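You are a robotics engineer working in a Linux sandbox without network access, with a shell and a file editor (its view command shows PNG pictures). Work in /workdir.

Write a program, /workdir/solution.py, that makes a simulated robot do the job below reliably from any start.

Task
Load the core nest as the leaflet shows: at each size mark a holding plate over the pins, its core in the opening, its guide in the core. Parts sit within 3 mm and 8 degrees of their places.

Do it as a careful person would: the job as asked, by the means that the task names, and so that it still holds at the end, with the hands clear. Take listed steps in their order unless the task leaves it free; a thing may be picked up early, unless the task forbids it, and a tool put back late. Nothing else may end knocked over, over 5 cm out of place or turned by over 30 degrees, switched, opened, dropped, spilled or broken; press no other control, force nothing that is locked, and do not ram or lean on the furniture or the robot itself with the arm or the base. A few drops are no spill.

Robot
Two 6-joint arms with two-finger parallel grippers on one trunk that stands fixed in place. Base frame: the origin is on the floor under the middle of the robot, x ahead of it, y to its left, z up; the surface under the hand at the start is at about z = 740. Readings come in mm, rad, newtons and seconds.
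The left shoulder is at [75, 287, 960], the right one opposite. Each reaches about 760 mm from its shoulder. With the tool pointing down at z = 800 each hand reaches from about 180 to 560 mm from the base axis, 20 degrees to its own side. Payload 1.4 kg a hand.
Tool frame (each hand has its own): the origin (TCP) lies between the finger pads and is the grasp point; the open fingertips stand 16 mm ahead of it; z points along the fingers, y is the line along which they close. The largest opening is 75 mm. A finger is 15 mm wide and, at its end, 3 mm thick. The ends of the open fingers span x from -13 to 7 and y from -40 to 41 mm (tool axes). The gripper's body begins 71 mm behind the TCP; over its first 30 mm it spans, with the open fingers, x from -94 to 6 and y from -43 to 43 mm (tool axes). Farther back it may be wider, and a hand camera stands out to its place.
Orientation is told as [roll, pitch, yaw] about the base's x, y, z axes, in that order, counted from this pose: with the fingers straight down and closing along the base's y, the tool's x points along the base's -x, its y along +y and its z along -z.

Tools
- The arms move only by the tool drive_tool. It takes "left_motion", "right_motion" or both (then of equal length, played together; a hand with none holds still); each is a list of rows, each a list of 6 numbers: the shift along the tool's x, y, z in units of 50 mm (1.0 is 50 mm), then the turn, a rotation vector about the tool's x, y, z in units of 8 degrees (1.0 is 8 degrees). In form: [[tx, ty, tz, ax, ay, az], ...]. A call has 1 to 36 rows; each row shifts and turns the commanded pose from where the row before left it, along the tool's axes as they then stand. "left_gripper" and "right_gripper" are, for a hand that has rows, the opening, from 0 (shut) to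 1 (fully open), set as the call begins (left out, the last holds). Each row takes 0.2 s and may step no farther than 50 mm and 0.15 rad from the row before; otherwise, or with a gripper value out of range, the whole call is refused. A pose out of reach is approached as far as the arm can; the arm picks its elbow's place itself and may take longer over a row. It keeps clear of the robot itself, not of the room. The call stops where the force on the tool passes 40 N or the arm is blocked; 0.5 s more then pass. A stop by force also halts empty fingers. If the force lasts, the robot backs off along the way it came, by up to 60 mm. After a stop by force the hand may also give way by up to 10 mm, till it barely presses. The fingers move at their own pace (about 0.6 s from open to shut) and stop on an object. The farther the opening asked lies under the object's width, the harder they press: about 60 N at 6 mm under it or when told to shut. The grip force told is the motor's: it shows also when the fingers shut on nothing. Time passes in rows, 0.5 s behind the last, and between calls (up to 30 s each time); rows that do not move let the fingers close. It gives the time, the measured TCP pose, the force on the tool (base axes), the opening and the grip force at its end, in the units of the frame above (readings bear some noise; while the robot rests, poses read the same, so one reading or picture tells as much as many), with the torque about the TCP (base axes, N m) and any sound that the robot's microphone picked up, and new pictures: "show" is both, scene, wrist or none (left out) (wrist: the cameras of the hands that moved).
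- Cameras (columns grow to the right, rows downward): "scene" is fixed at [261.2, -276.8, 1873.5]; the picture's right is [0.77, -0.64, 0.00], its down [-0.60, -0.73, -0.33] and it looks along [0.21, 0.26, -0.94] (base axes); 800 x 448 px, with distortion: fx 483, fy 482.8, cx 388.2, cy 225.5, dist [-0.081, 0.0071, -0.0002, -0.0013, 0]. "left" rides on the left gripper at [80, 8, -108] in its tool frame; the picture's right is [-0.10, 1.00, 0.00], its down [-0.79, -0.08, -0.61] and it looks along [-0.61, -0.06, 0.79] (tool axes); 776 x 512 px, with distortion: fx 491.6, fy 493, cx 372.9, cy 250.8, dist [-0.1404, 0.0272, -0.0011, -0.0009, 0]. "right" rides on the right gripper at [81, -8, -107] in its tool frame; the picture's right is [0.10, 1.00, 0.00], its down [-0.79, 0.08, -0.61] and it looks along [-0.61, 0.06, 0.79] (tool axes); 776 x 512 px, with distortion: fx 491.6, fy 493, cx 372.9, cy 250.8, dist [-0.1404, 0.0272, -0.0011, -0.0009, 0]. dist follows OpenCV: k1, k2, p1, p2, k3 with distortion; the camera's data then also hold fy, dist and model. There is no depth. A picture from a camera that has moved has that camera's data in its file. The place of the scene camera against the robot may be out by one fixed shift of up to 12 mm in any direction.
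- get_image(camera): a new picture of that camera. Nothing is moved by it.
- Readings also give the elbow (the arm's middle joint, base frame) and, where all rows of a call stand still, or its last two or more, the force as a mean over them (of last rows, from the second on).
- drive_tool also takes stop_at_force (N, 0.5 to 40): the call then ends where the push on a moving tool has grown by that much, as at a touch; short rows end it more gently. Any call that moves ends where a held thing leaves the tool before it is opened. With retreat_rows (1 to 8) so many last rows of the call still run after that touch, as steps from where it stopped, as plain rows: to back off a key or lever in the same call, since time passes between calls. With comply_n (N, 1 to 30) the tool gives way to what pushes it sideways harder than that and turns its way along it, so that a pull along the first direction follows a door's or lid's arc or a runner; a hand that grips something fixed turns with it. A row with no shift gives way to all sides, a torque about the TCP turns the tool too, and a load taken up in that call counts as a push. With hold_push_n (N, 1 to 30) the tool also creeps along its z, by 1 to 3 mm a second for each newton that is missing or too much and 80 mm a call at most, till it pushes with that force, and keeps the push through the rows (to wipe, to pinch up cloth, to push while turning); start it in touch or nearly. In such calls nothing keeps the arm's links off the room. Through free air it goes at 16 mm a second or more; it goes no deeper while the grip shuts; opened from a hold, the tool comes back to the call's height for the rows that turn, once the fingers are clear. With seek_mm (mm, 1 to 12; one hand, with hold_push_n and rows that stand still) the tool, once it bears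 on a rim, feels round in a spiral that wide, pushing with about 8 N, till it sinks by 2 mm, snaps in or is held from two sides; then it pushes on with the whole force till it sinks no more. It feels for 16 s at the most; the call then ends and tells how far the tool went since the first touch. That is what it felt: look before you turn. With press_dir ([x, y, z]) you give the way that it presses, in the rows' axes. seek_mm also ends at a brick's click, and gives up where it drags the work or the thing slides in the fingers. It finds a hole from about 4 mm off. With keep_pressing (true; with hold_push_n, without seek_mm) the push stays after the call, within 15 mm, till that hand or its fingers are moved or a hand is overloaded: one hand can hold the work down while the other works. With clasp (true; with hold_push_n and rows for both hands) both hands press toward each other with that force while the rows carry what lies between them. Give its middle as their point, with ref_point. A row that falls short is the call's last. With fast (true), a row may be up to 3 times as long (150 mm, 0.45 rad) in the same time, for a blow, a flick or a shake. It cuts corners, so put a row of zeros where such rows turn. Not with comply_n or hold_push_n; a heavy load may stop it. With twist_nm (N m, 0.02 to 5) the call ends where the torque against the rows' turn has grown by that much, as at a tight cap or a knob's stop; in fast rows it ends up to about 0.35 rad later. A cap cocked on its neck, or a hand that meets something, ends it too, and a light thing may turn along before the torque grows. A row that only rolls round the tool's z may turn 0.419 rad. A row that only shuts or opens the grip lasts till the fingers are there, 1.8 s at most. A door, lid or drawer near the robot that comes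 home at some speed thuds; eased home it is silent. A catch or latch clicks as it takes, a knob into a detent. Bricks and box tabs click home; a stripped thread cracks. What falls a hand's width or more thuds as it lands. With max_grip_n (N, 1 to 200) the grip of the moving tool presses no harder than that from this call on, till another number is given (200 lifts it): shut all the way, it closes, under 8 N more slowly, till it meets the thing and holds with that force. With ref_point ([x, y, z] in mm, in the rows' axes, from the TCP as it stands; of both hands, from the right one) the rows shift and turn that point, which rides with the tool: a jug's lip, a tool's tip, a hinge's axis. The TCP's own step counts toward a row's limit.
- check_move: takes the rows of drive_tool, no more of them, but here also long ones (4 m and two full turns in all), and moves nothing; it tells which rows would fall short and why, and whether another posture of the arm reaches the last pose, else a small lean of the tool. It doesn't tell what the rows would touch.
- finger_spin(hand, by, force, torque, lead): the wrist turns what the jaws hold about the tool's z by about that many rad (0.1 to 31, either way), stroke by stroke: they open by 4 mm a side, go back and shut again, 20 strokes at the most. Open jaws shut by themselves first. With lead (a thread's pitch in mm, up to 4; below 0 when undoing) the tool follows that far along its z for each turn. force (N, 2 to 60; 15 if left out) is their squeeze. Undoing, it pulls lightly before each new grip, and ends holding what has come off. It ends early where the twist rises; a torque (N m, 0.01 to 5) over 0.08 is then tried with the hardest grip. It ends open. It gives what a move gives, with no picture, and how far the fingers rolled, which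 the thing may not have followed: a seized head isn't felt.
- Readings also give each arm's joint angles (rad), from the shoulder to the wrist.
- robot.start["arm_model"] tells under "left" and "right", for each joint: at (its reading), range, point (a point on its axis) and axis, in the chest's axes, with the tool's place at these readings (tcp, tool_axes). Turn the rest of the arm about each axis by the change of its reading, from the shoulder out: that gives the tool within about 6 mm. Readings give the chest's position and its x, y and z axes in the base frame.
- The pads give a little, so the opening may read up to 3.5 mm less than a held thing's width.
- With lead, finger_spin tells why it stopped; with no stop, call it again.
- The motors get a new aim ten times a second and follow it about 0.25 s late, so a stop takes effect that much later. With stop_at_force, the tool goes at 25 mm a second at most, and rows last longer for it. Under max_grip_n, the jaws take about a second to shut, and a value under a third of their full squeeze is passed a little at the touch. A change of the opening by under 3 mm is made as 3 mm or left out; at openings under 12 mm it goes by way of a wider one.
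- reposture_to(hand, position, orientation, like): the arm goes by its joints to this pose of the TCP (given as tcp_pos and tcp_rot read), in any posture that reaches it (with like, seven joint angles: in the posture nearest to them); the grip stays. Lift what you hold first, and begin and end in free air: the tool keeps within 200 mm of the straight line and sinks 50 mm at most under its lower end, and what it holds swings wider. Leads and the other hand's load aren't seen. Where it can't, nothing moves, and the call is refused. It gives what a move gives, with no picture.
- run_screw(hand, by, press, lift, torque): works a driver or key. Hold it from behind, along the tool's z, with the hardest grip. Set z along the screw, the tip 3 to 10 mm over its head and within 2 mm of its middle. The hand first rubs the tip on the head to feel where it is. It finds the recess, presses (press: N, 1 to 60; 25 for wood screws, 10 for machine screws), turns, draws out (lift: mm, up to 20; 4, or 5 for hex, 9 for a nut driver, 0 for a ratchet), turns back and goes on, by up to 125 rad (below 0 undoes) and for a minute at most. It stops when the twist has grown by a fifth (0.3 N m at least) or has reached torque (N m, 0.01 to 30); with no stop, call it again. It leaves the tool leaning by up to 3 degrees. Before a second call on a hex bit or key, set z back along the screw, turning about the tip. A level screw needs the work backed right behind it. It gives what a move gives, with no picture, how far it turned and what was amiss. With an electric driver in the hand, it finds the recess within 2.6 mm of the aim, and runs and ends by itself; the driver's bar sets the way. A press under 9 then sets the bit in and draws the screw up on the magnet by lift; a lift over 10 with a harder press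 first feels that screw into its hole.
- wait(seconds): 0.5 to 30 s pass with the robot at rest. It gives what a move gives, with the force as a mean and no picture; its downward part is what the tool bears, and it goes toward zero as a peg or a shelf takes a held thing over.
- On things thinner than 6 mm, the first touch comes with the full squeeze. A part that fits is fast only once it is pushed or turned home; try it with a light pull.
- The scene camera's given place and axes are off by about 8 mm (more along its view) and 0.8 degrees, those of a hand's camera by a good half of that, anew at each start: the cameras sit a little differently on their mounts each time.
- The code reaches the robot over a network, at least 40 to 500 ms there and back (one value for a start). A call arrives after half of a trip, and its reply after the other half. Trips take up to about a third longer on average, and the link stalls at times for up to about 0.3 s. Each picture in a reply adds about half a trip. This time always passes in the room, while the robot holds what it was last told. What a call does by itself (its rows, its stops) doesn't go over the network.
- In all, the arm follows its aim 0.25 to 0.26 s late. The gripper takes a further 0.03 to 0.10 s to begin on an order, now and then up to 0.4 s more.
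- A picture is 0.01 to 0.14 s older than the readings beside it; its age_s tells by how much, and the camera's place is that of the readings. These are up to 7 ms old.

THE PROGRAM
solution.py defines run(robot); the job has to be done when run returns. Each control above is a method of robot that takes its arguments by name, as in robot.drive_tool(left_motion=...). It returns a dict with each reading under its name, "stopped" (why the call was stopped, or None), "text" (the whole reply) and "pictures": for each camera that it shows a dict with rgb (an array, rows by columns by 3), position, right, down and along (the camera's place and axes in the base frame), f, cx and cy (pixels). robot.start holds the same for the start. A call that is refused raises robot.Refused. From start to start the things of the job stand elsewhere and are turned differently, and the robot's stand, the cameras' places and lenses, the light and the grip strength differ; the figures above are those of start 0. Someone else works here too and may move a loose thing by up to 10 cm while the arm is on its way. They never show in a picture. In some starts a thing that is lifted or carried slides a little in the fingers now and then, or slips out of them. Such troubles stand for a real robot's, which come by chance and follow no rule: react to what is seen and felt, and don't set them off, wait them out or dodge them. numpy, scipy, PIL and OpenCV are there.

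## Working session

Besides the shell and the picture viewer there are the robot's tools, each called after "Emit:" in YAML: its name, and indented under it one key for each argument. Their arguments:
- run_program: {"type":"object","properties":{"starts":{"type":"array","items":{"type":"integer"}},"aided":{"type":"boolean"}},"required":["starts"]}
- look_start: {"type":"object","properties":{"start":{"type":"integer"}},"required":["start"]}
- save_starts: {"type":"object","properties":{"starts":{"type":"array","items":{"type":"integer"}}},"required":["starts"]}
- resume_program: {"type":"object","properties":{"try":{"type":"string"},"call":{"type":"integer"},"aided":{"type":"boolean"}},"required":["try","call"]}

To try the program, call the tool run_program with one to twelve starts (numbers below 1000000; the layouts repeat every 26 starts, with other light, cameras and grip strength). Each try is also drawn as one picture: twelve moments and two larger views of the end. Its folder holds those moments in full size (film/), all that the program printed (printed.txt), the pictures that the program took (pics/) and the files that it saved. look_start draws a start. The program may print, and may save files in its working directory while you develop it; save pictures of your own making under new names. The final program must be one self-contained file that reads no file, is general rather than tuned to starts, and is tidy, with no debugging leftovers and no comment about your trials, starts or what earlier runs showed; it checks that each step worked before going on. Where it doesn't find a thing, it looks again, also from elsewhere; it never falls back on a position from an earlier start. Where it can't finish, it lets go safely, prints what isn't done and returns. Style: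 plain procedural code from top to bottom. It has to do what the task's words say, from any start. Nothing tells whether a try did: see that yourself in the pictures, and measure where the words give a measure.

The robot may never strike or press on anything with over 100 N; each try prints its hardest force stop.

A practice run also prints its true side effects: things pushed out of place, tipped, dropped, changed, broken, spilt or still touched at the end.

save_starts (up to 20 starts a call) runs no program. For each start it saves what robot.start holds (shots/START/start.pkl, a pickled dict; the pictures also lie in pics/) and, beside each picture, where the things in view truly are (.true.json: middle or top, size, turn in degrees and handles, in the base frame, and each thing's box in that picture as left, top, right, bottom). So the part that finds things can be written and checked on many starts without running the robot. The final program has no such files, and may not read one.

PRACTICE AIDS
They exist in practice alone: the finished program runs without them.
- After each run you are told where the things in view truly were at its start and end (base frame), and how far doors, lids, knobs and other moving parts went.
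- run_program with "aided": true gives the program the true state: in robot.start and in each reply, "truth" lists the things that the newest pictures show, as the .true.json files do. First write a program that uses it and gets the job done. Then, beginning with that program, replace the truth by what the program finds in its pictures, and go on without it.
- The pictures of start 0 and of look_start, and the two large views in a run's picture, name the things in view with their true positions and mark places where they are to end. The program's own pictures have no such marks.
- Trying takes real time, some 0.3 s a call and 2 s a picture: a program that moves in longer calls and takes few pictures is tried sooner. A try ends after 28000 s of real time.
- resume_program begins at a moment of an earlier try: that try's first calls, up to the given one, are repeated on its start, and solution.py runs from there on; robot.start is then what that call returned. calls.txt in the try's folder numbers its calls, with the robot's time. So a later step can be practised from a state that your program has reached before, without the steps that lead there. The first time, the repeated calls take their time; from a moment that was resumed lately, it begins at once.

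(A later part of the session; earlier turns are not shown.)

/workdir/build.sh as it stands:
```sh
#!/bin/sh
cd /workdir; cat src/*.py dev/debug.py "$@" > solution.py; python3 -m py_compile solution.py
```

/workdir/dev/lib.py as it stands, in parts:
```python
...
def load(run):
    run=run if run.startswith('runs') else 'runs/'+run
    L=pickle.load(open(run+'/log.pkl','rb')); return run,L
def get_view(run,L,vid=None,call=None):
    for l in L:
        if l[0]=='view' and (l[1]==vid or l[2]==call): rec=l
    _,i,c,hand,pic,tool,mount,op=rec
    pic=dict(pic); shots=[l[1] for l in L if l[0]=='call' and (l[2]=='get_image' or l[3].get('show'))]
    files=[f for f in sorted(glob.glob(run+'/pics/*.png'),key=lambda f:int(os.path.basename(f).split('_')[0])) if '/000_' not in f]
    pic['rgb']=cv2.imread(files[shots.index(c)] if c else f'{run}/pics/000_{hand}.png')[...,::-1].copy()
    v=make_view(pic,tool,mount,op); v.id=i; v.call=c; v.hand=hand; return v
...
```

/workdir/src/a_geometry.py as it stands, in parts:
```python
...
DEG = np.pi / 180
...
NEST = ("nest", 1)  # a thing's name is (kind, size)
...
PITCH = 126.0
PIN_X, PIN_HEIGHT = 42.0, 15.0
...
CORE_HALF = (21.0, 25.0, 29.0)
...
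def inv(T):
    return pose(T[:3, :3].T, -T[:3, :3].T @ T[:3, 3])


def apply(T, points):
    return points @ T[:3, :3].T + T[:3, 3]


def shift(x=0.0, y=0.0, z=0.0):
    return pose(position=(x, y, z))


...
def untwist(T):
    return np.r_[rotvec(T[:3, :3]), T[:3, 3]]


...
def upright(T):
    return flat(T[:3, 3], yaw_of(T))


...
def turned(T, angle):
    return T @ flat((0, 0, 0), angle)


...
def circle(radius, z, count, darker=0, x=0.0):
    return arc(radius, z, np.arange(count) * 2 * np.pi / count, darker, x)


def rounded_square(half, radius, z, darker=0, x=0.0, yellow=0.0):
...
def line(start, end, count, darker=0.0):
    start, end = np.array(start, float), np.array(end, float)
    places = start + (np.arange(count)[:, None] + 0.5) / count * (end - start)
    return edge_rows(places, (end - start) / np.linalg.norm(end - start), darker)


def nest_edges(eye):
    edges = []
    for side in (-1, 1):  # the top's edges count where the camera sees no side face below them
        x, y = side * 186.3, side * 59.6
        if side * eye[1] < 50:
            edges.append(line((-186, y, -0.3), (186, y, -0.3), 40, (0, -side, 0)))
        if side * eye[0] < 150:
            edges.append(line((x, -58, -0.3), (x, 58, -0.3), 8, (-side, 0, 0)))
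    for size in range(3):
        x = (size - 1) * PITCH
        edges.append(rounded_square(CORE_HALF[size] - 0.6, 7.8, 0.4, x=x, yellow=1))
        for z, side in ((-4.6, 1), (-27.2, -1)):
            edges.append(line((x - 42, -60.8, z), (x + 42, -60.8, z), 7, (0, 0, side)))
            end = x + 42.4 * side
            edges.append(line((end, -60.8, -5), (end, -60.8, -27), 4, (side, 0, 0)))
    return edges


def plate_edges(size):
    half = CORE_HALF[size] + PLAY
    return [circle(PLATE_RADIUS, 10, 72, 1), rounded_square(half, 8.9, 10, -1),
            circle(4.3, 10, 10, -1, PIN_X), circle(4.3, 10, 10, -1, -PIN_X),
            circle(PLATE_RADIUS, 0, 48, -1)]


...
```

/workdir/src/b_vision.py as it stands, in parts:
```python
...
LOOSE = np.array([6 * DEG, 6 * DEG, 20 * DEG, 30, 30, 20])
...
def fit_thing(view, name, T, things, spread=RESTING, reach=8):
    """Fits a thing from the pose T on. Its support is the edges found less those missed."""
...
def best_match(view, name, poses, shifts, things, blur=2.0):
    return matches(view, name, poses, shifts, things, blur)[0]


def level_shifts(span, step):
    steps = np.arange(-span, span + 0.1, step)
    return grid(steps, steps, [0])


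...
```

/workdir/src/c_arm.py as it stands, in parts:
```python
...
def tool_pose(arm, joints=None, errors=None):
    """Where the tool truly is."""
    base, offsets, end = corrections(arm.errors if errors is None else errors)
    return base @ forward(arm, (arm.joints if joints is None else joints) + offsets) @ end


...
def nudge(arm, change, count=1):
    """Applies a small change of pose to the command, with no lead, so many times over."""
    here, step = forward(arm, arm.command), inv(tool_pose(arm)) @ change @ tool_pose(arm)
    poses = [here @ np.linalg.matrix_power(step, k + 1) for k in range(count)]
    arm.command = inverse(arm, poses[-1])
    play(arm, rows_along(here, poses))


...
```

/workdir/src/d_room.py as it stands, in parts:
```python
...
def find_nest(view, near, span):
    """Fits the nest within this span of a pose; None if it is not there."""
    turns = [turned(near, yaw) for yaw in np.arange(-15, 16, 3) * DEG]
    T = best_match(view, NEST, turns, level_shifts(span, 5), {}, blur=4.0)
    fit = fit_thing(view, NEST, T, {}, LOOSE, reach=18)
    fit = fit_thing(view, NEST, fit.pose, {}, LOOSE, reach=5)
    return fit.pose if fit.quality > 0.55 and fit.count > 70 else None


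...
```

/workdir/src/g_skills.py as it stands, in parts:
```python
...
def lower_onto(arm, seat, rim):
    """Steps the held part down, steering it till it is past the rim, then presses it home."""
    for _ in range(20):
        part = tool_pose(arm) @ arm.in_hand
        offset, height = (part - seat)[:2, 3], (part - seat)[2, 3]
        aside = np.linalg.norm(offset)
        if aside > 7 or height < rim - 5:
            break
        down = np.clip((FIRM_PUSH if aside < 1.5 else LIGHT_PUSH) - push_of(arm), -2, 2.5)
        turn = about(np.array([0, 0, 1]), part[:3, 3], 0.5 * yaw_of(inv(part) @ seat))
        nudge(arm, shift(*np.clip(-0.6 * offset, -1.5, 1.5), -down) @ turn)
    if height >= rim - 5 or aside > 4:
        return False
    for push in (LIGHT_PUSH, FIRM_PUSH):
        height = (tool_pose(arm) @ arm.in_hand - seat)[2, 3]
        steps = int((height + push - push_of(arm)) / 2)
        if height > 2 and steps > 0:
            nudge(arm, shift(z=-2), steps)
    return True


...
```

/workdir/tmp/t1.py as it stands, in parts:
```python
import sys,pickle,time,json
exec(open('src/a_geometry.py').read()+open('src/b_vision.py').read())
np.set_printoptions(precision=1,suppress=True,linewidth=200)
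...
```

```bash
cd /workdir && cp -r src old/src_026 && python3 - <<'E'
p='src/a_geometry.py'; s=open(p).read()
old=s[s.index("def nest_edges(eye):"):s.index("def plate_edges(size):")]
new='''def nest_edges(eye):
    edges = []
    for side in (-1, 1):  # the top's edges count where the camera sees no side face below them
        x, y = side * 186.3, side * 59.35
        if side * eye[1] < 20:
            edges.append(line((-186, y, -0.3), (186, y, -0.3), 70, (0, -side, 0)))
        if side * eye[0] < 150:
            edges.append(line((x, -58, -0.3), (x, 58, -0.3), 8, (-side, 0, 0)))
    for size in range(3):
        x = (size - 1) * PITCH
        edges.append(rounded_square(CORE_HALF[size] - 0.6, 7.8, 0.4, x=x, yellow=1))
        for z, side in ((-4.6, 1), (-27.2, -1)):
            edges.append(circle(4, 13.3, 24, 1, x + side * PIN_X))
            if eye[1] < -80:  # the size mark on the front
                end = x + 42.4 * side
                edges += [line((x - 42, -60.8, z), (x + 42, -60.8, z), 7, (0, 0, side)),
                          line((end, -60.8, -5), (end, -60.8, -27), 4, (side, 0, 0))]
    return edges


'''
s=s.replace(old,new); open(p,'w').write(s)
p='src/g_skills.py'; s=open(p).read()
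old='''            nudge(arm, shift(z=-2), steps)
    return True
'''
new='''            nudge(arm, shift(z=-2), steps)
    return (tool_pose(arm) @ arm.in_hand - seat)[2, 3] < 6
'''
assert old in s
s=s.replace(old,new); open(p,'w').write(s)
E
cat > tmp/c9.py <<'E'
exec(open('/workdir/dev/lib.py').read())
np.set_printoptions(precision=2)
new_edges=nest_edges
ns={}; exec(open('/workdir/old/src_026/a_geometry.py').read(),ns); old_edges=ns['nest_edges']
for run in sys.argv[1:]:
    run,L=load(run)
    fits=[l for l in L if l[0]=='fit' and l[2]==NEST and len(l[5]) and l[6].get('reach')==18]
    out=[]
    for l in fits:
        v=get_view(run,L,vid=l[1])
        near=shift(12,-9,0)@turned(upright(l[7]),0.05); near[2,3]=l[3][2,3]
        res=[]
        for nest_edges in (old_edges,new_edges):
            turns=[turned(near,yaw) for yaw in np.arange(-15,16,3)*DEG]
            T=best_match(v,NEST,turns,level_shifts(75,5),{},blur=4.0)
            f=fit_thing(v,NEST,T,{},LOOSE,reach=18); f=fit_thing(v,NEST,f.pose,{},LOOSE,reach=5); res.append(f)
        a,b=res; d=untwist(inv(a.pose)@b.pose)
        print(run[5:],v.call,'old %.2f/%d new %.2f/%d'%(a.quality,a.count,b.quality,b.count),d[:3]/DEG,d[3:],'eye',np.round(apply(inv(a.pose),v.camera[:3,3])),flush=True)
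E
OMP_NUM_THREADS=1 python3 tmp/c9.py 026_start126 026_start129 025_start63 025_start97
```

```text
026_start126 11 old 0.97/267 new 0.98/380 [0.12 0.02 0.01] [-0.01 -0.05  0.08] eye [ -67. -209.  244.]
026_start126 16 old 0.97/269 new 0.96/381 [0.13 0.01 0.  ] [-0.01 -0.04  0.07] eye [-110. -189.  255.]
026_start126 19 old 0.95/234 new 0.96/331 [ 0.11 -0.   -0.  ] [-0.1  -0.06  0.1 ] eye [-274. -157.  175.]
026_start126 22 old 0.99/253 new 0.96/351 [ 0.07 -0.01 -0.01] [0.01 0.02 0.01] eye [ -48. -253.  168.]
026_start126 25 old 0.99/139 new 0.94/187 [ 0.07 -0.    0.  ] [-0.05 -0.03  0.07] eye [-82. -88.  99.]
026_start126 28 old 0.96/175 new 0.91/270 [0.07 0.03 0.04] [-0.    0.08 -0.02] eye [ -13. -157.  100.]
026_start126 31 old 0.96/277 new 0.94/391 [0.04 0.01 0.  ] [-0.03 -0.06  0.06] eye [-148. -254.  173.]
026_start126 35 old 0.98/265 new 0.97/368 [0.15 0.02 0.01] [ 0.01 -0.    0.05] eye [   5. -193.  255.]
026_start126 38 old 0.92/242 new 0.91/351 [ 0.07 -0.01 -0.01] [ 0.13 -0.06  0.12] eye [ 253. -170.  173.]
026_start126 41 old 0.99/272 new 0.97/386 [0.05 0.01 0.  ] [ 0.01 -0.02  0.04] eye [ -50. -248.  170.]
026_start126 44 old 0.97/157 new 0.94/221 [ 0.08 -0.   -0.01] [ 0.1  -0.07  0.15] eye [  89. -127.  164.]
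026_start126 47 old 0.96/282 new 0.94/397 [0.05 0.   0.  ] [ 0.01 -0.01  0.03] eye [ 111. -263.  172.]
026_start126 50 old 0.97/276 new 0.94/389 [ 0.05 -0.   -0.01] [-0.02 -0.03  0.05] eye [-153. -250.  169.]
026_start129 11 old 0.97/278 new 0.95/390 [ 0.06 -0.    0.  ] [-0.02 -0.02  0.05] eye [ -64. -208.  244.]
026_start129 17 old 0.97/273 new 0.95/386 [0.08 0.   0.  ] [-0.01 -0.02  0.06] eye [ -95. -186.  256.]
026_start129 20 old 0.95/241 new 0.95/349 [0.06 0.01 0.01] [-0.14 -0.09  0.13] eye [-262. -166.  173.]
026_start129 23 old 0.98/262 new 0.95/369 [ 0.04 -0.   -0.01] [-0.   -0.01  0.03] eye [ -29. -260.  168.]
026_start129 26 old 0.98/147 new 0.91/211 [ 0.07 -0.    0.01] [-0.04 -0.03  0.05] eye [ -73. -101.  100.]
026_start129 29 old 0.93/171 new 0.89/258 [0.08 0.02 0.02] [ 0.    0.03 -0.  ] eye [  -0. -151.  100.]
026_start129 32 old 0.96/280 new 0.94/392 [0.04 0.01 0.02] [-0.03 -0.06  0.06] eye [-127. -259.  173.]
026_start129 36 old 0.98/261 new 0.97/374 [ 0.1  -0.01 -0.  ] [-0.   -0.02  0.05] eye [  11. -193.  255.]
026_start129 39 old 0.96/223 new 0.93/308 [ 0.05 -0.03 -0.01] [ 0.13 -0.05  0.08] eye [ 264. -159.  176.]
026_start129 42 old 0.96/204 new 0.95/297 [0.06 0.01 0.02] [0.   0.03 0.01] eye [  16. -201.  133.]
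026_start129 46 old 0.89/197 new 0.87/249 [ 0.28  0.02 -0.01] [-0.04  0.08 -0.07] eye [ 203. -120.  255.]
026_start129 49 old 0.95/283 new 0.93/395 [0.05 0.   0.  ] [-0.02 -0.03  0.04] eye [-133. -258.  169.]
026_start129 52 old 0.91/281 new 0.91/392 [0.04 0.   0.01] [ 0.01 -0.02  0.03] eye [ 130. -258.  175.]
025_start63 11 old 0.23/273 new 0.34/386 [ 0.3  -3.04 -1.72] [-4.22 -0.79  1.49] eye [ -61. -210.  243.]
025_start63 15 old 0.96/186 new 0.91/280 [0.11 0.04 0.02] [ 0.    0.01 -0.01] eye [ -81. -209.  246.]
025_start63 20 old 0.95/276 new 0.93/389 [0.05 0.01 0.01] [-0.04 -0.05  0.08] eye [-143. -224.  209.]
025_start63 23 old 0.99/277 new 0.94/392 [ 0.06 -0.   -0.01] [-0.    0.01  0.03] eye [  16. -265.  168.]
025_start63 26 old 0.93/238 new 0.91/340 [0.04 0.01 0.  ] [-0.15 -0.07  0.12] eye [-272. -153.  173.]
025_start63 29 old 0.96/155 new 0.90/220 [0.06 0.01 0.01] [-0.12 -0.07  0.12] eye [-126. -119.  134.]
025_start63 32 old 0.96/278 new 0.91/391 [0.04 0.01 0.01] [-0.02 -0.03  0.05] eye [-149. -252.  171.]
025_start63 35 old 0.98/220 new 0.95/322 [ 0.12  0.01 -0.  ] [-0.11 -0.07  0.13] eye [-249. -137.  210.]
025_start63 39 old 0.97/255 new 0.94/352 [0.11 0.04 0.02] [ 0.02 -0.    0.02] eye [ -12. -191.  256.]
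025_start63 42 old 0.90/248 new 0.88/358 [ 0.01 -0.01 -0.01] [ 0.13 -0.09  0.11] eye [ 247. -188.  172.]
025_start63 45 old 0.98/264 new 0.94/361 [0.05 0.   0.01] [-0.01  0.02  0.01] eye [   7. -266.  170.]
025_start63 48 old 0.93/161 new 0.87/226 [ 0.03 -0.   -0.01] [ 0.04 -0.04  0.05] eye [  66. -111.  100.]
025_start63 51 old 0.80/152 new 0.93/177 [ 0.26 -0.03 -0.03] [-0.    0.    0.05] eye [110. -56. 169.]
025_start63 55 old 0.96/276 new 0.91/390 [ 0.05 -0.    0.  ] [-0.02 -0.01  0.03] eye [-157. -247.  169.]
025_start97 11 old 0.97/285 new 0.95/399 [0.08 0.   0.  ] [-0.01 -0.02  0.04] eye [-105. -270.  242.]
025_start97 16 old 0.97/279 new 0.96/393 [0.07 0.01 0.01] [-0.03 -0.05  0.08] eye [-125. -246.  208.]
025_start97 19 old 0.92/257 new 0.93/367 [0.08 0.01 0.  ] [-0.12 -0.06  0.1 ] eye [-261. -166.  175.]
025_start97 23 old 0.96/233 new 0.93/329 [0.06 0.01 0.01] [0.   0.02 0.01] eye [  16. -203.  127.]
025_start97 26 old 0.93/208 new 0.89/298 [0.09 0.01 0.01] [-0.03 -0.    0.03] eye [-174.  -99.  101.]
025_start97 30 old 0.98/167 new 0.95/244 [0.14 0.02 0.02] [-0.02 -0.02  0.08] eye [-144. -149.  200.]
025_start97 33 old 0.96/282 new 0.93/396 [0.05 0.   0.  ] [-0.02 -0.03  0.04] eye [-130. -259.  171.]
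025_start97 37 old 0.98/252 new 0.95/350 [0.08 0.   0.  ] [-0.01  0.02  0.02] eye [  -5. -245.  210.]
025_start97 40 old 0.92/240 new 0.90/345 [ 0.04 -0.01 -0.01] [ 0.14 -0.07  0.12] eye [ 255. -178.  174.]
025_start97 44 old 0.84/177 new 0.92/216 [ 0.27 -0.   -0.03] [-0.01  0.01  0.02] eye [140. -71. 151.]
025_start97 47 old 0.98/198 new 0.92/298 [0.07 0.02 0.04] [0.   0.03 0.01] eye [-104. -147.   99.]
025_start97 50 old 0.95/282 new 0.92/396 [ 0.05 -0.01 -0.02] [ 0.01 -0.03  0.05] eye [ 116. -262.  173.]
025_start97 53 old 0.96/156 new 0.93/216 [ 0.06 -0.   -0.01] [ 0.06 -0.05  0.08] eye [  72. -105.  101.]
```

```bash
cd /workdir && cat > tmp/c10.py <<'E'
exec(open('/workdir/dev/lib.py').read())
np.set_printoptions(precision=2)
new_edges=nest_edges
ns={}; exec(open('/workdir/old/src_026/a_geometry.py').read(),ns); old_edges=ns['nest_edges']
for run in sys.argv[1:]:
    run,L=load(run)
    fits=[l for l in L if l[0]=='fit' and l[2]==NEST and len(l[5]) and l[6].get('reach')==18]
    out=[]
    for l in fits[:5]:
        v=get_view(run,L,vid=l[1]); s=''
        for dx in (-126,126,-84,84,-42,42):
            T=l[7]@shift(dx)
            s+=' |%d'%dx
            for nest_edges in (old_edges,new_edges):
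                f=fit_thing(v,NEST,T,{},LOOSE,reach=18); f=fit_thing(v,NEST,f.pose,{},LOOSE,reach=5); s+=' %.2f/%d'%(f.quality,f.count)
        print(run[5:],v.call,s,flush=True)
E
OMP_NUM_THREADS=1 python3 tmp/c10.py 026_start126 026_start129 025_start63 025_start97 026_start144
```

```text
026_start126 11  |-126 0.17/241 0.38/311 |126 0.30/261 0.38/374 |-84 0.19/249 0.23/359 |84 0.26/271 0.30/381 |-42 0.20/261 0.32/373 |42 0.24/273 0.30/387
026_start126 16  |-126 0.19/226 0.32/314 |126 0.23/264 0.37/381 |-84 0.20/249 0.29/359 |84 0.23/274 0.28/387 |-42 0.22/265 0.31/372 |42 0.24/276 0.31/381
026_start126 19  |-126 0.38/172 0.52/242 |126 0.28/239 0.35/327 |-84 0.29/170 0.42/252 |84 0.18/236 0.24/314 |-42 0.29/216 0.33/289 |42 0.22/242 0.34/322
026_start126 22  |-126 0.30/171 0.39/240 |126 0.20/274 0.34/388 |-84 0.27/178 0.32/267 |84 0.23/275 0.28/386 |-42 0.33/217 0.37/311 |42 0.26/266 0.32/380
026_start126 25  |-126 0.27/79 0.47/105 |126 0.19/209 0.31/302 |-84 0.26/92 0.35/124 |84 0.26/171 0.31/259 |-42 0.28/118 0.35/172 |42 0.28/155 0.28/231
026_start129 11  |-126 0.21/249 0.37/346 |126 0.25/230 0.41/332 |-84 0.19/262 0.28/376 |84 0.19/274 0.29/377 |-42 0.24/271 0.31/385 |42 0.21/279 0.26/388
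026_start129 17  |-126 0.22/244 0.25/352 |126 0.33/252 0.30/360 |-84 0.21/262 0.28/373 |84 0.22/273 0.29/379 |-42 0.25/263 0.31/374 |42 0.22/281 0.30/395
026_start129 20  |-126 0.35/167 0.52/248 |126 0.22/255 0.35/357 |-84 0.25/192 0.36/274 |84 0.22/262 0.24/359 |-42 0.24/240 0.30/329 |42 0.27/249 0.31/348
026_start129 23  |-126 0.31/176 0.47/247 |126 0.21/275 0.35/389 |-84 0.24/183 0.36/268 |84 0.21/281 0.29/394 |-42 0.20/232 0.37/326 |42 0.19/272 0.31/387
026_start129 26  |-126 0.51/77 0.51/116 |126 0.22/228 0.31/335 |-84 0.36/91 0.40/140 |84 0.25/191 0.25/280 |-42 0.27/118 0.35/175 |42 0.28/173 0.28/250
025_start63 11  |-126 0.10/205 0.21/317 |126 0.98/254 0.95/362 |-84 0.14/254 0.18/367 |84 0.25/285 0.30/389 |-42 0.17/264 0.16/373 |42 0.18/279 0.27/392
025_start63 15  |-126 0.18/274 0.30/385 |126 0.73/75 0.49/144 |-84 0.19/252 0.25/370 |84 0.32/129 0.37/193 |-42 0.25/242 0.29/322 |42 0.29/163 0.37/242
025_start63 20  |-126 0.21/251 0.34/347 |126 0.32/257 0.34/371 |-84 0.19/263 0.25/373 |84 0.18/274 0.26/381 |-42 0.23/270 0.28/382 |42 0.23/276 0.29/388
025_start63 23  |-126 0.19/280 0.32/399 |126 0.29/186 0.48/266 |-84 0.17/287 0.26/402 |84 0.27/230 0.33/304 |-42 0.19/287 0.31/400 |42 0.18/251 0.33/352
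025_start63 26  |-126 0.31/167 0.49/243 |126 0.26/235 0.25/336 |-84 0.23/166 0.35/252 |84 0.17/239 0.16/338 |-42 0.25/220 0.29/306 |42 0.24/238 0.22/329
025_start97 11  |-126 0.21/285 0.34/399 |126 0.24/259 0.37/377 |-84 0.20/286 0.22/399 |84 0.25/276 0.29/388 |-42 0.27/286 0.30/398 |42 0.25/283 0.31/395
025_start97 16  |-126 0.23/252 0.38/350 |126 0.25/267 0.38/382 |-84 0.22/267 0.21/379 |84 0.26/278 0.30/394 |-42 0.28/274 0.26/390 |42 0.27/277 0.29/393
025_start97 19  |-126 0.32/176 0.50/251 |126 0.26/268 0.34/378 |-84 0.24/201 0.34/286 |84 0.21/268 0.26/382 |-42 0.25/242 0.31/339 |42 0.24/267 0.30/376
025_start97 23  |-126 0.20/271 0.35/383 |126 0.29/147 0.51/201 |-84 0.16/286 0.28/393 |84 0.26/176 0.30/243 |-42 0.26/273 0.31/376 |42 0.28/189 0.39/277
025_start97 26  |-126 0.42/123 0.50/182 |126 0.26/259 0.34/359 |-84 0.23/164 0.31/238 |84 0.21/259 0.26/371 |-42 0.25/175 0.25/264 |42 0.20/254 0.28/362
026_start144 11  |-126 0.20/261 0.38/356 |126 0.25/233 0.41/338 |-84 0.19/275 0.28/386 |84 0.22/270 0.30/379 |-42 0.28/279 0.31/393 |42 0.25/277 0.32/398
026_start144 17  |-126 0.22/246 0.26/346 |126 0.30/260 0.38/372 |-84 0.19/262 0.28/374 |84 0.20/273 0.28/381 |-42 0.22/272 0.31/381 |42 0.27/281 0.31/396
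026_start144 20  |-126 0.35/172 0.51/255 |126 0.24/266 0.34/373 |-84 0.26/190 0.36/285 |84 0.23/262 0.23/375 |-42 0.26/235 0.31/332 |42 0.22/250 0.31/359
026_start144 23  |-126 0.31/178 0.47/246 |126 0.25/276 0.36/389 |-84 0.25/183 0.36/268 |84 0.22/281 0.29/395 |-42 0.20/235 0.36/328 |42 0.19/272 0.32/386
026_start144 26  |-126 0.51/74 0.51/110 |126 0.25/241 0.22/331 |-84 0.35/93 0.36/136 |84 0.25/191 0.28/285 |-42 0.28/119 0.38/178 |42 0.28/176 0.28/246
```

```bash
cd /workdir && (OMP_NUM_THREADS=1 python3 tmp/c9.py $(cd runs; ls -d 025_*) > tmp/c9a.txt &  OMP_NUM_THREADS=1 python3 tmp/c9.py $(cd runs; ls -d 026_*) > tmp/c9b.txt; wait); cat tmp/c9a.txt tmp/c9b.txt | awk '{split($6,a,"/"); print a[1], a[2], $0}' | sort -n | head -20; cat tmp/c9a.txt tmp/c9b.txt | awk '{split($6,a,"/"); print a[2], $0}' | sort -n | head -5; cat tmp/c9a.txt tmp/c9b.txt | wc -l
```

```text
0.24 384 026_start145 11 old 0.18/265 new 0.24/384 [ 0.77 -4.08 -4.52] [  3.28  12.99 -12.24] eye [ -89. -200.  234.]
0.32 385 025_start90 12 old 0.21/268 new 0.32/385 [-3.58 -3.52 -3.58] [ 4.06 -6.93 11.43] eye [ -13. -196.  270.]
0.34 386 025_start63 11 old 0.23/273 new 0.34/386 [ 0.3  -3.04 -1.72] [-4.22 -0.79  1.49] eye [ -61. -210.  243.]
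0.36 390 025_start90 17 old 0.18/276 new 0.36/390 [1.38 2.36 0.97] [ -7.75   6.69 -11.05] eye [  99. -209.  227.]
0.54 348 026_start143 25 old 0.93/244 new 0.54/348 [4.49 0.23 0.31] [-1.19  0.14  1.44] eye [-239. -187.  175.]
0.64 299 026_start143 36 old 1.00/206 new 0.64/299 [5.87 0.07 0.15] [-0.02  1.67  0.44] eye [  12. -226.  210.]
0.86 145 026_start128 46 old 0.80/150 new 0.86/145 [ 0.46  0.03 -0.05] [-0.08  0.07 -0.09] eye [140. -70. 150.]
0.87 134 026_start143 46 old 0.81/134 new 0.87/134 [ 0.27 -0.04 -0.04] [ 0.03 -0.02  0.06] eye [146. -59. 151.]
0.87 226 025_start63 48 old 0.93/161 new 0.87/226 [ 0.03 -0.   -0.01] [ 0.04 -0.04  0.05] eye [  66. -111.  100.]
0.87 249 026_start129 46 old 0.89/197 new 0.87/249 [ 0.28  0.02 -0.01] [-0.04  0.08 -0.07] eye [ 203. -120.  255.]
0.87 268 026_start128 33 old 0.94/171 new 0.87/268 [0.07 0.02 0.03] [-0.    0.05 -0.01] eye [   3. -153.   99.]
0.88 276 025_start79 51 old 0.90/192 new 0.88/276 [ 0.14  0.   -0.01] [-0.01  0.    0.01] eye [160. -92. 124.]
0.88 278 025_start96 47 old 0.91/191 new 0.88/278 [ 0.12  0.   -0.01] [ 0.02 -0.01  0.04] eye [179. -90. 105.]
0.88 281 025_start86 51 old 0.90/196 new 0.88/281 [ 0.15  0.01 -0.01] [-0.01 -0.    0.01] eye [157. -93. 125.]
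0.88 329 026_start143 42 old 0.93/230 new 0.88/329 [0.06 0.01 0.  ] [0.   0.   0.03] eye [ 116. -149.  101.]
0.88 358 025_start63 42 old 0.90/248 new 0.88/358 [ 0.01 -0.01 -0.01] [ 0.13 -0.09  0.11] eye [ 247. -188.  172.]
0.89 211 025_start88 46 old 0.93/148 new 0.89/211 [0.1  0.02 0.02] [ 0.06 -0.03  0.06] eye [ 86. -88. 101.]
0.89 216 026_start128 27 old 0.95/148 new 0.89/216 [0.07 0.01 0.01] [-0.05 -0.03  0.06] eye [-75. -99. 101.]
0.89 221 026_start136 47 old 0.95/159 new 0.89/221 [0.06 0.   0.01] [ 0.02 -0.01  0.04] eye [  69. -108.  100.]
0.89 257 026_start135 28 old 0.94/170 new 0.89/257 [0.07 0.   0.01] [ 0.   -0.    0.03] eye [   3. -150.  102.]
116 025_start79 32 old 0.84/125 new 0.91/116 [0.3  0.02 0.05] [-0.02 -0.04  0.09] eye [-141.  -69.  148.]
134 026_start143 46 old 0.81/134 new 0.87/134 [ 0.27 -0.04 -0.04] [ 0.03 -0.02  0.06] eye [146. -59. 151.]
145 026_start128 46 old 0.80/150 new 0.86/145 [ 0.46  0.03 -0.05] [-0.08  0.07 -0.09] eye [140. -70. 150.]
148 026_start145 50 old 0.80/138 new 0.97/148 [ 0.24 -0.1  -0.05] [ 0.01 -0.03  0.13] eye [110. -56. 171.]
152 026_start135 46 old 0.93/122 new 0.93/152 [ 0.13 -0.02 -0.03] [ 0.01 -0.05  0.07] eye [ 63. -87. 124.]
316
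```

```bash
cd /workdir && sed -i 's/fit.quality > 0.55 and fit.count > 70/fit.quality > 0.75 and fit.count > 100/' src/d_room.py && grep -n "fit.count > 100" src/d_room.py && ./build.sh && python3 -c "import ast;ast.parse(open('solution.py').read())"
```

```text
148:    return fit.pose if fit.quality > 0.75 and fit.count > 100 else None
```

Emit:
run_program:
  starts: [155,156,157,158,159,163,164,168,169,174,175,181]

```text
start 155: the program ran to its end; ended at 812 s after 521 calls; force stops 0; side effects: none; picture: runs/027_start155/film.png
truly, at the start (base frame, mm): small bore holding plate middle [464.0, 283.0, 773.0], turned -78.0 degrees; small square core middle [460.0, -391.0, 753.0], turned 154.0 degrees; small bore guide middle [411.0, -468.0, 762.0], turned -70.0 degrees; medium bore holding plate middle [480.0, 437.0, 773.0], turned -120.0 degrees; medium square core middle [516.0, -299.0, 753.0], turned -99.0 degrees; medium bore guide middle [363.0, -219.0, 762.0], turned -131.0 degrees; large bore holding plate middle [584.0, 370.0, 773.0], turned -62.0 degrees; large square core middle [703.0, -307.0, 753.0], turned 145.0 degrees; large bore guide middle [376.0, -308.0, 762.0], turned -153.0 degrees
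truly, at the end (base frame, mm): small bore holding plate middle [502.0, 100.0, 787.0], turned -90.0 degrees; small square core middle [502.0, 100.0, 795.0], turned -90.0 degrees; small bore guide middle [502.0, 100.0, 810.0], turned 68.0 degrees; medium bore holding plate middle [502.0, -25.0, 787.0], turned 90.0 degrees; medium square core middle [502.0, -25.0, 795.0], turned -90.0 degrees; medium bore guide middle [502.0, -25.0, 810.0], turned -114.0 degrees; large bore holding plate middle [502.0, -150.0, 787.0], turned -90.0 degrees; large square core middle [502.0, -150.0, 795.0], turned 180.0 degrees; large bore guide middle [503.0, -149.0, 810.0], turned -46.0 degrees; coil keeper middle [505.0, -665.0, 749.0], turned -90.0 degrees; blue coil middle [505.0, -765.0, 750.0], turned 16.0 degrees
[521] END cpu 28

start 156: the program ran to its end; ended at 1129 s after 572 calls; force stops 0; side effects: none; picture: runs/027_start156/film.png
truly, at the start (base frame, mm): small bore holding plate middle [464.0, 283.0, 773.0], turned -78.0 degrees; small square core middle [518.0, -347.0, 753.0], turned 23.0 degrees; small bore guide middle [510.0, -468.0, 762.0], turned -125.0 degrees; medium bore holding plate middle [531.0, 443.0, 773.0], turned -110.0 degrees; medium square core middle [598.0, -288.0, 753.0], turned 8.0 degrees; medium bore guide middle [398.0, -262.0, 762.0], turned -110.0 degrees; large bore holding plate middle [586.0, 316.0, 773.0], turned -74.0 degrees; large square core middle [794.0, -316.0, 753.0], turned 25.0 degrees; large bore guide middle [392.0, -339.0, 762.0], turned -56.0 degrees; coil keeper middle [505.0, -665.0, 749.0], turned -90.0 degrees; blue coil middle [505.0, -765.0, 750.0], turned 16.0 degrees
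truly, at the end (base frame, mm): small bore holding plate middle [502.0, 99.0, 787.0], turned -90.0 degrees; small square core middle [503.0, 100.0, 795.0], turned -179.0 degrees; small bore guide middle [503.0, 100.0, 810.0], turned 83.0 degrees; medium bore holding plate middle [502.0, -25.0, 787.0], turned 90.0 degrees; medium square core middle [502.0, -25.0, 795.0], turned 0.0 degrees; medium bore guide middle [502.0, -26.0, 810.0], turned -84.0 degrees; large bore holding plate middle [502.0, -151.0, 787.0], turned 90.0 degrees; large square core middle [503.0, -151.0, 795.0], turned 90.0 degrees; large bore guide middle [503.0, -150.0, 810.0], turned -116.0 degrees; coil keeper middle [505.0, -665.0, 749.0], turned -90.0 degrees; blue coil middle [505.0, -765.0, 750.0], turned 16.0 degrees; red coil middle [605.0, -670.0, 750.0], turned 16.0 degrees
[572] END cpu 32

start 157: the program ran to its end; ended at 889 s after 550 calls; force stops 0; side effects: none; picture: runs/027_start157/film.png
truly, at the start (base frame, mm): small bore holding plate middle [464.0, 283.0, 773.0], turned -78.0 degrees; small square core middle [625.0, -494.0, 753.0], turned 84.0 degrees; small bore guide middle [432.0, -507.0, 762.0], turned -20.0 degrees; medium bore holding plate middle [492.0, 413.0, 773.0], turned -96.0 degrees; medium square core middle [541.0, -340.0, 753.0], turned -96.0 degrees; medium bore guide middle [369.0, -181.0, 762.0], turned -45.0 degrees; large bore holding plate middle [578.0, 336.0, 773.0], turned -42.0 degrees; large square core middle [693.0, -328.0, 753.0], turned 44.0 degrees; large bore guide middle [395.0, -253.0, 762.0], turned 139.0 degrees
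truly, at the end (base frame, mm): small bore holding plate middle [502.0, 99.0, 787.0], turned -90.0 degrees; small square core middle [502.0, 100.0, 795.0], turned -90.0 degrees; small bore guide middle [502.0, 100.0, 810.0], turned 177.0 degrees; medium bore holding plate middle [502.0, -25.0, 787.0], turned -90.0 degrees; medium square core middle [502.0, -25.0, 795.0], turned -90.0 degrees; medium bore guide middle [502.0, -25.0, 810.0], turned -45.0 degrees; large bore holding plate middle [502.0, -150.0, 787.0], turned -90.0 degrees; large square core middle [503.0, -150.0, 795.0], turned 90.0 degrees; large bore guide middle [503.0, -150.0, 810.0], turned -130.0 degrees; coil keeper middle [505.0, -665.0, 749.0], turned -90.0 degrees; blue coil middle [505.0, -765.0, 750.0], turned 16.0 degrees
[144] NOT LOWERED 20 q 0.71/133 q 0.88/114 base [-0.7 -0.6 -0.6] end [-0.4  0.1 13.4] F [-2.8, 3.3, 3.5]
[550] END cpu 28

start 158: the program ran to its end; ended at 933 s after 586 calls; force stops 0; side effects: none; picture: runs/027_start158/film.png
truly, at the start (base frame, mm): small bore holding plate middle [464.0, 233.0, 773.0], turned -78.0 degrees; small square core middle [554.0, -562.0, 753.0], turned 66.0 degrees; small bore guide middle [327.0, -427.0, 762.0], turned 15.0 degrees; medium bore holding plate middle [464.0, 367.0, 773.0], turned -110.0 degrees; medium square core middle [584.0, -340.0, 753.0], turned -68.0 degrees; medium bore guide middle [454.0, -346.0, 762.0], turned -162.0 degrees; large bore holding plate middle [571.0, 310.0, 773.0], turned -67.0 degrees; large square core middle [596.0, -445.0, 753.0], turned 102.0 degrees; large bore guide middle [455.0, -444.0, 762.0], turned -123.0 degrees; coil keeper middle [505.0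, -715.0, 749.0], turned -90.0 degrees
truly, at the end (base frame, mm): small bore holding plate middle [502.0, 49.0, 787.0], turned -90.0 degrees; small square core middle [502.0, 50.0, 795.0], turned -90.0 degrees; small bore guide middle [503.0, 50.0, 810.0], turned 165.0 degrees; medium bore holding plate middle [502.0, -76.0, 787.0], turned 90.0 degrees; medium square core middle [502.0, -75.0, 795.0], turned -90.0 degrees; medium bore guide middle [503.0, -75.0, 810.0], turned -119.0 degrees; large bore holding plate middle [502.0, -200.0, 787.0], turned -90.0 degrees; large square core middle [502.0, -200.0, 795.0], turned -180.0 degrees; large bore guide middle [502.0, -200.0, 810.0], turned -65.0 degrees; coil keeper middle [505.0, -715.0, 749.0], turned -90.0 degrees; blue coil middle [505.0, -815.0, 750.0], turned 16.0 degrees; red coil middle [605.0, -720.0, 750.0], turned 16.0 degrees
[252] NOT SEEN ('core', 0) 20 q 0.08/131
[252] PICK FAILED 55.8
[268] NOTE drive_tool ['stopped in row 8 (left hand): the held thing left the tool; the commanded pose is now the measured one']
[268] ! mishap left ('core', 0) 0.0 stopped in row 8 (left hand): the held thing left the tool; the commanded pose is now the measured o
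[390] NOTE drive_tool ['stopped in row 8 (right hand): the held thing left the tool; the commanded pose is now the measured one']
[390] ! mishap right ('core', 2) 10.2 stopped in row 8 (right hand): the held thing left the tool; the commanded pose is now the measure
[586] END cpu 32

start 159: the program ran to its end; ended at 1098 s after 580 calls; force stops 0; side effects: none; picture: runs/027_start159/film.png
truly, at the start (base frame, mm): small bore holding plate middle [464.0, 283.0, 773.0], turned -78.0 degrees; small square core middle [624.0, -467.0, 753.0], turned -140.0 degrees; small bore guide middle [499.0, -491.0, 762.0], turned -46.0 degrees; medium bore holding plate middle [495.0, 426.0, 773.0], turned -129.0 degrees; medium square core middle [563.0, -306.0, 753.0], turned -157.0 degrees; medium bore guide middle [411.0, -314.0, 762.0], turned -117.0 degrees; large bore holding plate middle [583.0, 372.0, 773.0], turned -66.0 degrees; large square core middle [684.0, -389.0, 753.0], turned -8.0 degrees; large bore guide middle [545.0, -417.0, 762.0], turned 61.0 degrees; coil keeper middle [505.0, -665.0, 749.0], turned -90.0 degrees
truly, at the end (base frame, mm): small bore holding plate middle [502.0, 99.0, 787.0], turned -90.0 degrees; small square core middle [503.0, 100.0, 795.0], turned 0.0 degrees; small bore guide middle [503.0, 100.0, 810.0], turned -63.0 degrees; medium bore holding plate middle [502.0, -25.0, 787.0], turned -90.0 degrees; medium square core middle [502.0, -25.0, 795.0], turned -180.0 degrees; medium bore guide middle [502.0, -25.0, 810.0], turned -89.0 degrees; large bore holding plate middle [502.0, -151.0, 787.0], turned 90.0 degrees; large square core middle [502.0, -151.0, 795.0], turned 90.0 degrees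; large bore guide middle [502.0, -151.0, 810.0], turned 74.0 degrees; coil keeper middle [505.0, -665.0, 749.0], turned -90.0 degrees; blue coil middle [505.0, -765.0, 750.0], turned 16.0 degrees; red coil middle [605.0, -670.0, 750.0], turned 16.0 degrees
[265] NOT SEEN ('core', 0) 20 q 0.08/132
[265] PICK FAILED 55.8
[580] END cpu 75

start 163: the program ran to its end; ended at 942 s after 543 calls; force stops 0; side effects: none; picture: runs/027_start163/film.png
truly, at the start (base frame, mm): small bore holding plate middle [464.0, 233.0, 773.0], turned -78.0 degrees; small square core middle [579.0, -503.0, 753.0], turned -126.0 degrees; small bore guide middle [404.0, -485.0, 762.0], turned 3.0 degrees; medium bore holding plate middle [490.0, 371.0, 773.0], turned -114.0 degrees; medium square core middle [482.0, -373.0, 753.0], turned 48.0 degrees; medium bore guide middle [374.0, -214.0, 762.0], turned -88.0 degrees; large bore holding plate middle [579.0, 278.0, 773.0], turned -59.0 degrees; large square core middle [631.0, -362.0, 753.0], turned 138.0 degrees; large bore guide middle [298.0, -335.0, 762.0], turned -15.0 degrees; coil keeper middle [505.0, -715.0, 749.0], turned -90.0 degrees
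truly, at the end (base frame, mm): small bore holding plate middle [502.0, 50.0, 787.0], turned -90.0 degrees; small square core middle [502.0, 50.0, 795.0], turned 89.0 degrees; small bore guide middle [503.0, 50.0, 810.0], turned -171.0 degrees; medium bore holding plate middle [502.0, -75.0, 787.0], turned -90.0 degrees; medium square core middle [502.0, -75.0, 795.0], turned 0.0 degrees; medium bore guide middle [502.0, -75.0, 810.0], turned -177.0 degrees; large bore holding plate middle [502.0, -201.0, 787.0], turned -90.0 degrees; large square core middle [502.0, -201.0, 795.0], turned -90.0 degrees; large bore guide middle [502.0, -201.0, 810.0], turned -89.0 degrees; coil keeper middle [505.0, -715.0, 749.0], turned -90.0 degrees; blue coil middle [505.0, -815.0, 750.0], turned 16.0 degrees
[389] NOT SEEN ('guide', 0) 20 q 0.01/80
[389] PICK FAILED 29.9
[543] END cpu 30

start 164: the program ran to its end; ended at 828 s after 550 calls; force stops 0; side effects: none; picture: runs/027_start164/film.png
truly, at the start (base frame, mm): small bore holding plate middle [464.0, 283.0, 773.0], turned -78.0 degrees; small square core middle [670.0, -522.0, 753.0], turned 101.0 degrees; small bore guide middle [419.0, -525.0, 762.0], turned -101.0 degrees; medium bore holding plate middle [458.0, 419.0, 773.0], turned -106.0 degrees; medium square core middle [525.0, -312.0, 753.0], turned -73.0 degrees; medium bore guide middle [327.0, -192.0, 762.0], turned 164.0 degrees; large bore holding plate middle [560.0, 382.0, 773.0], turned -26.0 degrees; large square core middle [615.0, -374.0, 753.0], turned 81.0 degrees; large bore guide middle [380.0, -261.0, 762.0], turned -79.0 degrees
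truly, at the end (base frame, mm): small bore holding plate middle [502.0, 99.0, 787.0], turned -90.0 degrees; small square core middle [502.0, 99.0, 795.0], turned -90.0 degrees; small bore guide middle [503.0, 99.0, 810.0], turned -25.0 degrees; medium bore holding plate middle [502.0, -25.0, 787.0], turned -90.0 degrees; medium square core middle [502.0, -25.0, 795.0], turned -90.0 degrees; medium bore guide middle [502.0, -25.0, 810.0], turned 162.0 degrees; large bore holding plate middle [502.0, -150.0, 787.0], turned -90.0 degrees; large square core middle [502.0, -151.0, 795.0], turned -180.0 degrees; large bore guide middle [501.0, -151.0, 810.0], turned -168.0 degrees; coil keeper middle [505.0, -665.0, 749.0], turned -90.0 degrees; blue coil middle [505.0, -765.0, 750.0], turned 16.0 degrees; red coil middle [605.0, -670.0, 750.0], turned 16.0 degrees
[143] NOT LOWERED 20 q 0.69/138 q 0.88/126 base [-0.5 -1.   0.8] end [-0.4 -0.  12.7] F [-0.5, 1.7, 2.9]
[265] NOT SEEN ('core', 0) 20 q 0.00/138
[265] PICK FAILED 56.2
[550] END cpu 28

start 168: the program ran to its end; ended at 922 s after 535 calls; force stops 0; side effects: none; picture: runs/027_start168/film.png
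truly, at the start (base frame, mm): small bore holding plate middle [464.0, 483.0, 773.0], turned -78.0 degrees; small square core middle [492.0, -98.0, 753.0], turned 52.0 degrees; small bore guide middle [392.0, -179.0, 762.0], turned 38.0 degrees; medium bore holding plate middle [486.0, 611.0, 773.0], turned -92.0 degrees; medium square core middle [585.0, -98.0, 753.0], turned -93.0 degrees; medium bore guide middle [291.0, 98.0, 762.0], turned -100.0 degrees; large bore holding plate middle [585.0, 517.0, 773.0], turned -60.0 degrees; large square core middle [695.0, -195.0, 753.0], turned 20.0 degrees; large bore guide middle [544.0, -197.0, 762.0], turned 165.0 degrees; coil keeper middle [505.0, -465.0, 749.0], turned -90.0 degrees; blue coil middle [505.0, -565.0, 750.0], turned 16.0 degrees; red coil middle [490.0, -650.0, 750.0], turned -30.0 degrees; red coil middle [605.0, -470.0, 750.0], turned 16.0 degrees; yellow coil middle [595.0, -550.0, 750.0], turned 39.0 degrees; yellow coil middle [585.0, -635.0, 750.0], turned -30.0 degrees
truly, at the end (base frame, mm): small bore holding plate middle [502.0, 300.0, 787.0], turned -90.0 degrees; small square core middle [503.0, 300.0, 795.0], turned 179.0 degrees; small bore guide middle [503.0, 301.0, 810.0], turned 140.0 degrees; medium bore holding plate middle [502.0, 175.0, 787.0], turned -90.0 degrees; medium square core middle [502.0, 175.0, 795.0], turned -90.0 degrees; medium bore guide middle [502.0, 175.0, 810.0], turned 3.0 degrees; large bore holding plate middle [502.0, 50.0, 787.0], turned -90.0 degrees; large square core middle [503.0, 50.0, 795.0], turned -180.0 degrees; large bore guide middle [503.0, 50.0, 810.0], turned 177.0 degrees; coil keeper middle [505.0, -465.0, 749.0], turned -90.0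 degrees; blue coil middle [505.0, -565.0, 750.0], turned 16.0 degrees; red coil middle [605.0, -470.0, 750.0], turned 16.0 degrees
[139] NOT SEEN ('plate', 2) 20 q 0.11/133
[139] PICK FAILED 36.1
[535] END cpu 30

start 169: the program ran to its end; ended at 850 s after 584 calls; force stops 0; side effects: none; picture: runs/027_start169/film.png
truly, at the start (base frame, mm): small bore holding plate middle [464.0, 333.0, 773.0], turned -78.0 degrees; small square core middle [536.0, -427.0, 753.0], turned 76.0 degrees; small bore guide middle [461.0, -348.0, 762.0], turned -175.0 degrees; medium bore holding plate middle [497.0, 475.0, 773.0], turned -101.0 degrees; medium square core middle [541.0, -240.0, 753.0], turned -93.0 degrees; medium bore guide middle [421.0, -242.0, 762.0], turned -126.0 degrees; large bore holding plate middle [569.0, 381.0, 773.0], turned -64.0 degrees; large square core middle [642.0, -257.0, 753.0], turned 130.0 degrees; large bore guide middle [337.0, -201.0, 762.0], turned 104.0 degrees; coil keeper middle [505.0, -615.0, 749.0], turned -90.0 degrees; blue coil middle [505.0, -715.0, 750.0], turned 16.0 degrees; red coil middle [605.0, -620.0, 750.0], turned 16.0 degrees
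truly, at the end (base frame, mm): small bore holding plate middle [502.0, 149.0, 787.0], turned -90.0 degrees; small square core middle [503.0, 149.0, 795.0], turned 90.0 degrees; small bore guide middle [502.0, 149.0, 810.0], turned -74.0 degrees; medium bore holding plate middle [502.0, 24.0, 787.0], turned -90.0 degrees; medium square core middle [502.0, 25.0, 795.0], turned -90.0 degrees; medium bore guide middle [502.0, 25.0, 810.0], turned -102.0 degrees; large bore holding plate middle [502.0, -101.0, 787.0], turned -90.0 degrees; large square core middle [502.0, -101.0, 795.0], turned 0.0 degrees; large bore guide middle [502.0, -101.0, 810.0], turned 10.0 degrees; coil keeper middle [505.0, -615.0, 749.0], turned -90.0 degrees; blue coil middle [505.0, -715.0, 750.0], turned 16.0 degrees; red coil middle [605.0, -620.0, 750.0], turned 16.0 degrees; yellow coil middle [595.0, -700.0, 750.0], turned 39.0 degrees
[163] NOT LOWERED 20 q 0.71/131 q 0.87/119 base [-0.7 -2.7  0.5] end [-0.7  0.3 12.3] F [-6.6, 4.9, 3.5]
[193] NOT LOWERED 20 q 0.72/131 q 0.82/122 base [ 0.3 -1.2  0.3] end [-0.6  0.5 12.4] F [-6.3, 3.9, 3.2]
[584] END cpu 29

start 174: the program ran to its end; ended at 972 s after 603 calls; force stops 0; side effects: none; picture: runs/027_start174/film.png
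truly, at the start (base frame, mm): small bore holding plate middle [514.0, 333.0, 773.0], turned -78.0 degrees; small square core middle [649.0, -259.0, 753.0], turned 100.0 degrees; small bore guide middle [393.0, -391.0, 762.0], turned 126.0 degrees; medium bore holding plate middle [535.0, 467.0, 773.0], turned -110.0 degrees; medium square core middle [450.0, -231.0, 753.0], turned 1.0 degrees; medium bore guide middle [343.0, -282.0, 762.0], turned -83.0 degrees; large bore holding plate middle [625.0, 388.0, 773.0], turned -84.0 degrees; large square core middle [727.0, -372.0, 753.0], turned -123.0 degrees; large bore guide middle [542.0, -312.0, 762.0], turned 127.0 degrees; coil keeper middle [555.0, -615.0, 749.0], turned -90.0 degrees
truly, at the end (base frame, mm): small bore holding plate middle [552.0, 149.0, 787.0], turned -90.0 degrees; small square core middle [553.0, 150.0, 795.0], turned -180.0 degrees; small bore guide middle [552.0, 150.0, 810.0], turned -164.0 degrees; medium bore holding plate middle [552.0, 24.0, 787.0], turned -90.0 degrees; medium square core middle [553.0, 25.0, 795.0], turned 0.0 degrees; medium bore guide middle [553.0, 25.0, 810.0], turned -102.0 degrees; large bore holding plate middle [552.0, -100.0, 787.0], turned -90.0 degrees; large square core middle [553.0, -100.0, 795.0], turned -90.0 degrees; large bore guide middle [553.0, -100.0, 810.0], turned 153.0 degrees; coil keeper middle [555.0, -615.0, 749.0], turned -90.0 degrees; blue coil middle [555.0, -715.0, 750.0], turned 16.0 degrees
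[167] NOT LOWERED 20 q 0.71/135 q 0.79/110 base [-0.5 -0.7  1.6] end [-0.4  0.1 11.8] F [-7.6, 4.2, 2.6]
[194] NOT LOWERED 20 q 0.70/135 q 0.79/130 base [-0.2  0.5  1.2] end [-0.1  0.4 12.5] F [-7.1, 3.4, 2.7]
[603] END cpu 34

start 175: the program ran to its end; ended at 877 s after 540 calls; force stops 0; side effects: none; picture: runs/027_start175/film.png
truly, at the start (base frame, mm): small bore holding plate middle [514.0, 233.0, 773.0], turned -78.0 degrees; small square core middle [602.0, -500.0, 753.0], turned -23.0 degrees; small bore guide middle [422.0, -468.0, 762.0], turned 131.0 degrees; medium bore holding plate middle [514.0, 367.0, 773.0], turned -110.0 degrees; medium square core middle [553.0, -332.0, 753.0], turned 88.0 degrees; medium bore guide middle [440.0, -197.0, 762.0], turned 177.0 degrees; large bore holding plate middle [667.0, 345.0, 773.0], turned -100.0 degrees; large square core middle [639.0, -385.0, 753.0], turned 112.0 degrees; large bore guide middle [512.0, -403.0, 762.0], turned -141.0 degrees
truly, at the end (base frame, mm): small bore holding plate middle [552.0, 49.0, 787.0], turned -90.0 degrees; small square core middle [553.0, 50.0, 795.0], turned 90.0 degrees; small bore guide middle [553.0, 50.0, 810.0], turned -155.0 degrees; medium bore holding plate middle [552.0, -75.0, 787.0], turned 90.0 degrees; medium square core middle [552.0, -75.0, 795.0], turned 90.0 degrees; medium bore guide middle [552.0, -75.0, 810.0], turned -170.0 degrees; large bore holding plate middle [552.0, -200.0, 787.0], turned -90.0 degrees; large square core middle [552.0, -200.0, 795.0], turned 0.0 degrees; large bore guide middle [552.0, -200.0, 810.0], turned -97.0 degrees; coil keeper middle [555.0, -715.0, 749.0], turned -90.0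 degrees; blue coil middle [555.0, -815.0, 750.0], turned 16.0 degrees
[68] NOT SEEN ('plate', 0) 20 q 0.13/142
[68] PICK FAILED 44.8
[540] END cpu 36

start 181: the program ran to its end; ended at 960 s after 514 calls; force stops 0; side effects: none; picture: runs/027_start181/film.png
truly, at the start (base frame, mm): small bore holding plate middle [464.0, 283.0, 773.0], turned -78.0 degrees; small square core middle [460.0, -391.0, 753.0], turned 154.0 degrees; small bore guide middle [411.0, -468.0, 762.0], turned -70.0 degrees; medium bore holding plate middle [480.0, 437.0, 773.0], turned -120.0 degrees; medium square core middle [516.0, -299.0, 753.0], turned -99.0 degrees; medium bore guide middle [363.0, -219.0, 762.0], turned -131.0 degrees; large bore holding plate middle [584.0, 370.0, 773.0], turned -62.0 degrees; large square core middle [703.0, -307.0, 753.0], turned 145.0 degrees; large bore guide middle [376.0, -308.0, 762.0], turned -153.0 degrees; coil keeper middle [505.0, -665.0, 749.0], turned -90.0 degrees
truly, at the end (base frame, mm): small bore holding plate middle [502.0, 99.0, 787.0], turned -90.0 degrees; small square core middle [503.0, 100.0, 795.0], turned -90.0 degrees; small bore guide middle [503.0, 100.0, 810.0], turned 83.0 degrees; medium bore holding plate middle [502.0, -25.0, 787.0], turned 90.0 degrees; medium square core middle [502.0, -25.0, 795.0], turned -89.0 degrees; medium bore guide middle [502.0, -26.0, 810.0], turned -115.0 degrees; large bore holding plate middle [502.0, -150.0, 787.0], turned 90.0 degrees; large square core middle [502.0, -150.0, 795.0], turned 180.0 degrees; large bore guide middle [502.0, -150.0, 810.0], turned 135.0 degrees; coil keeper middle [505.0, -665.0, 749.0], turned -90.0 degrees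; blue coil middle [505.0, -765.0, 750.0], turned 16.0 degrees
[167] NOTE drive_tool ['stopped in row 26 (left hand): the held thing left the tool; the commanded pose is now the measured one']
[167] ! mishap left ('plate', 2) 0.0 stopped in row 26 (left hand): the held thing left the tool; the commanded pose is now the measured
[514] END cpu 39
```

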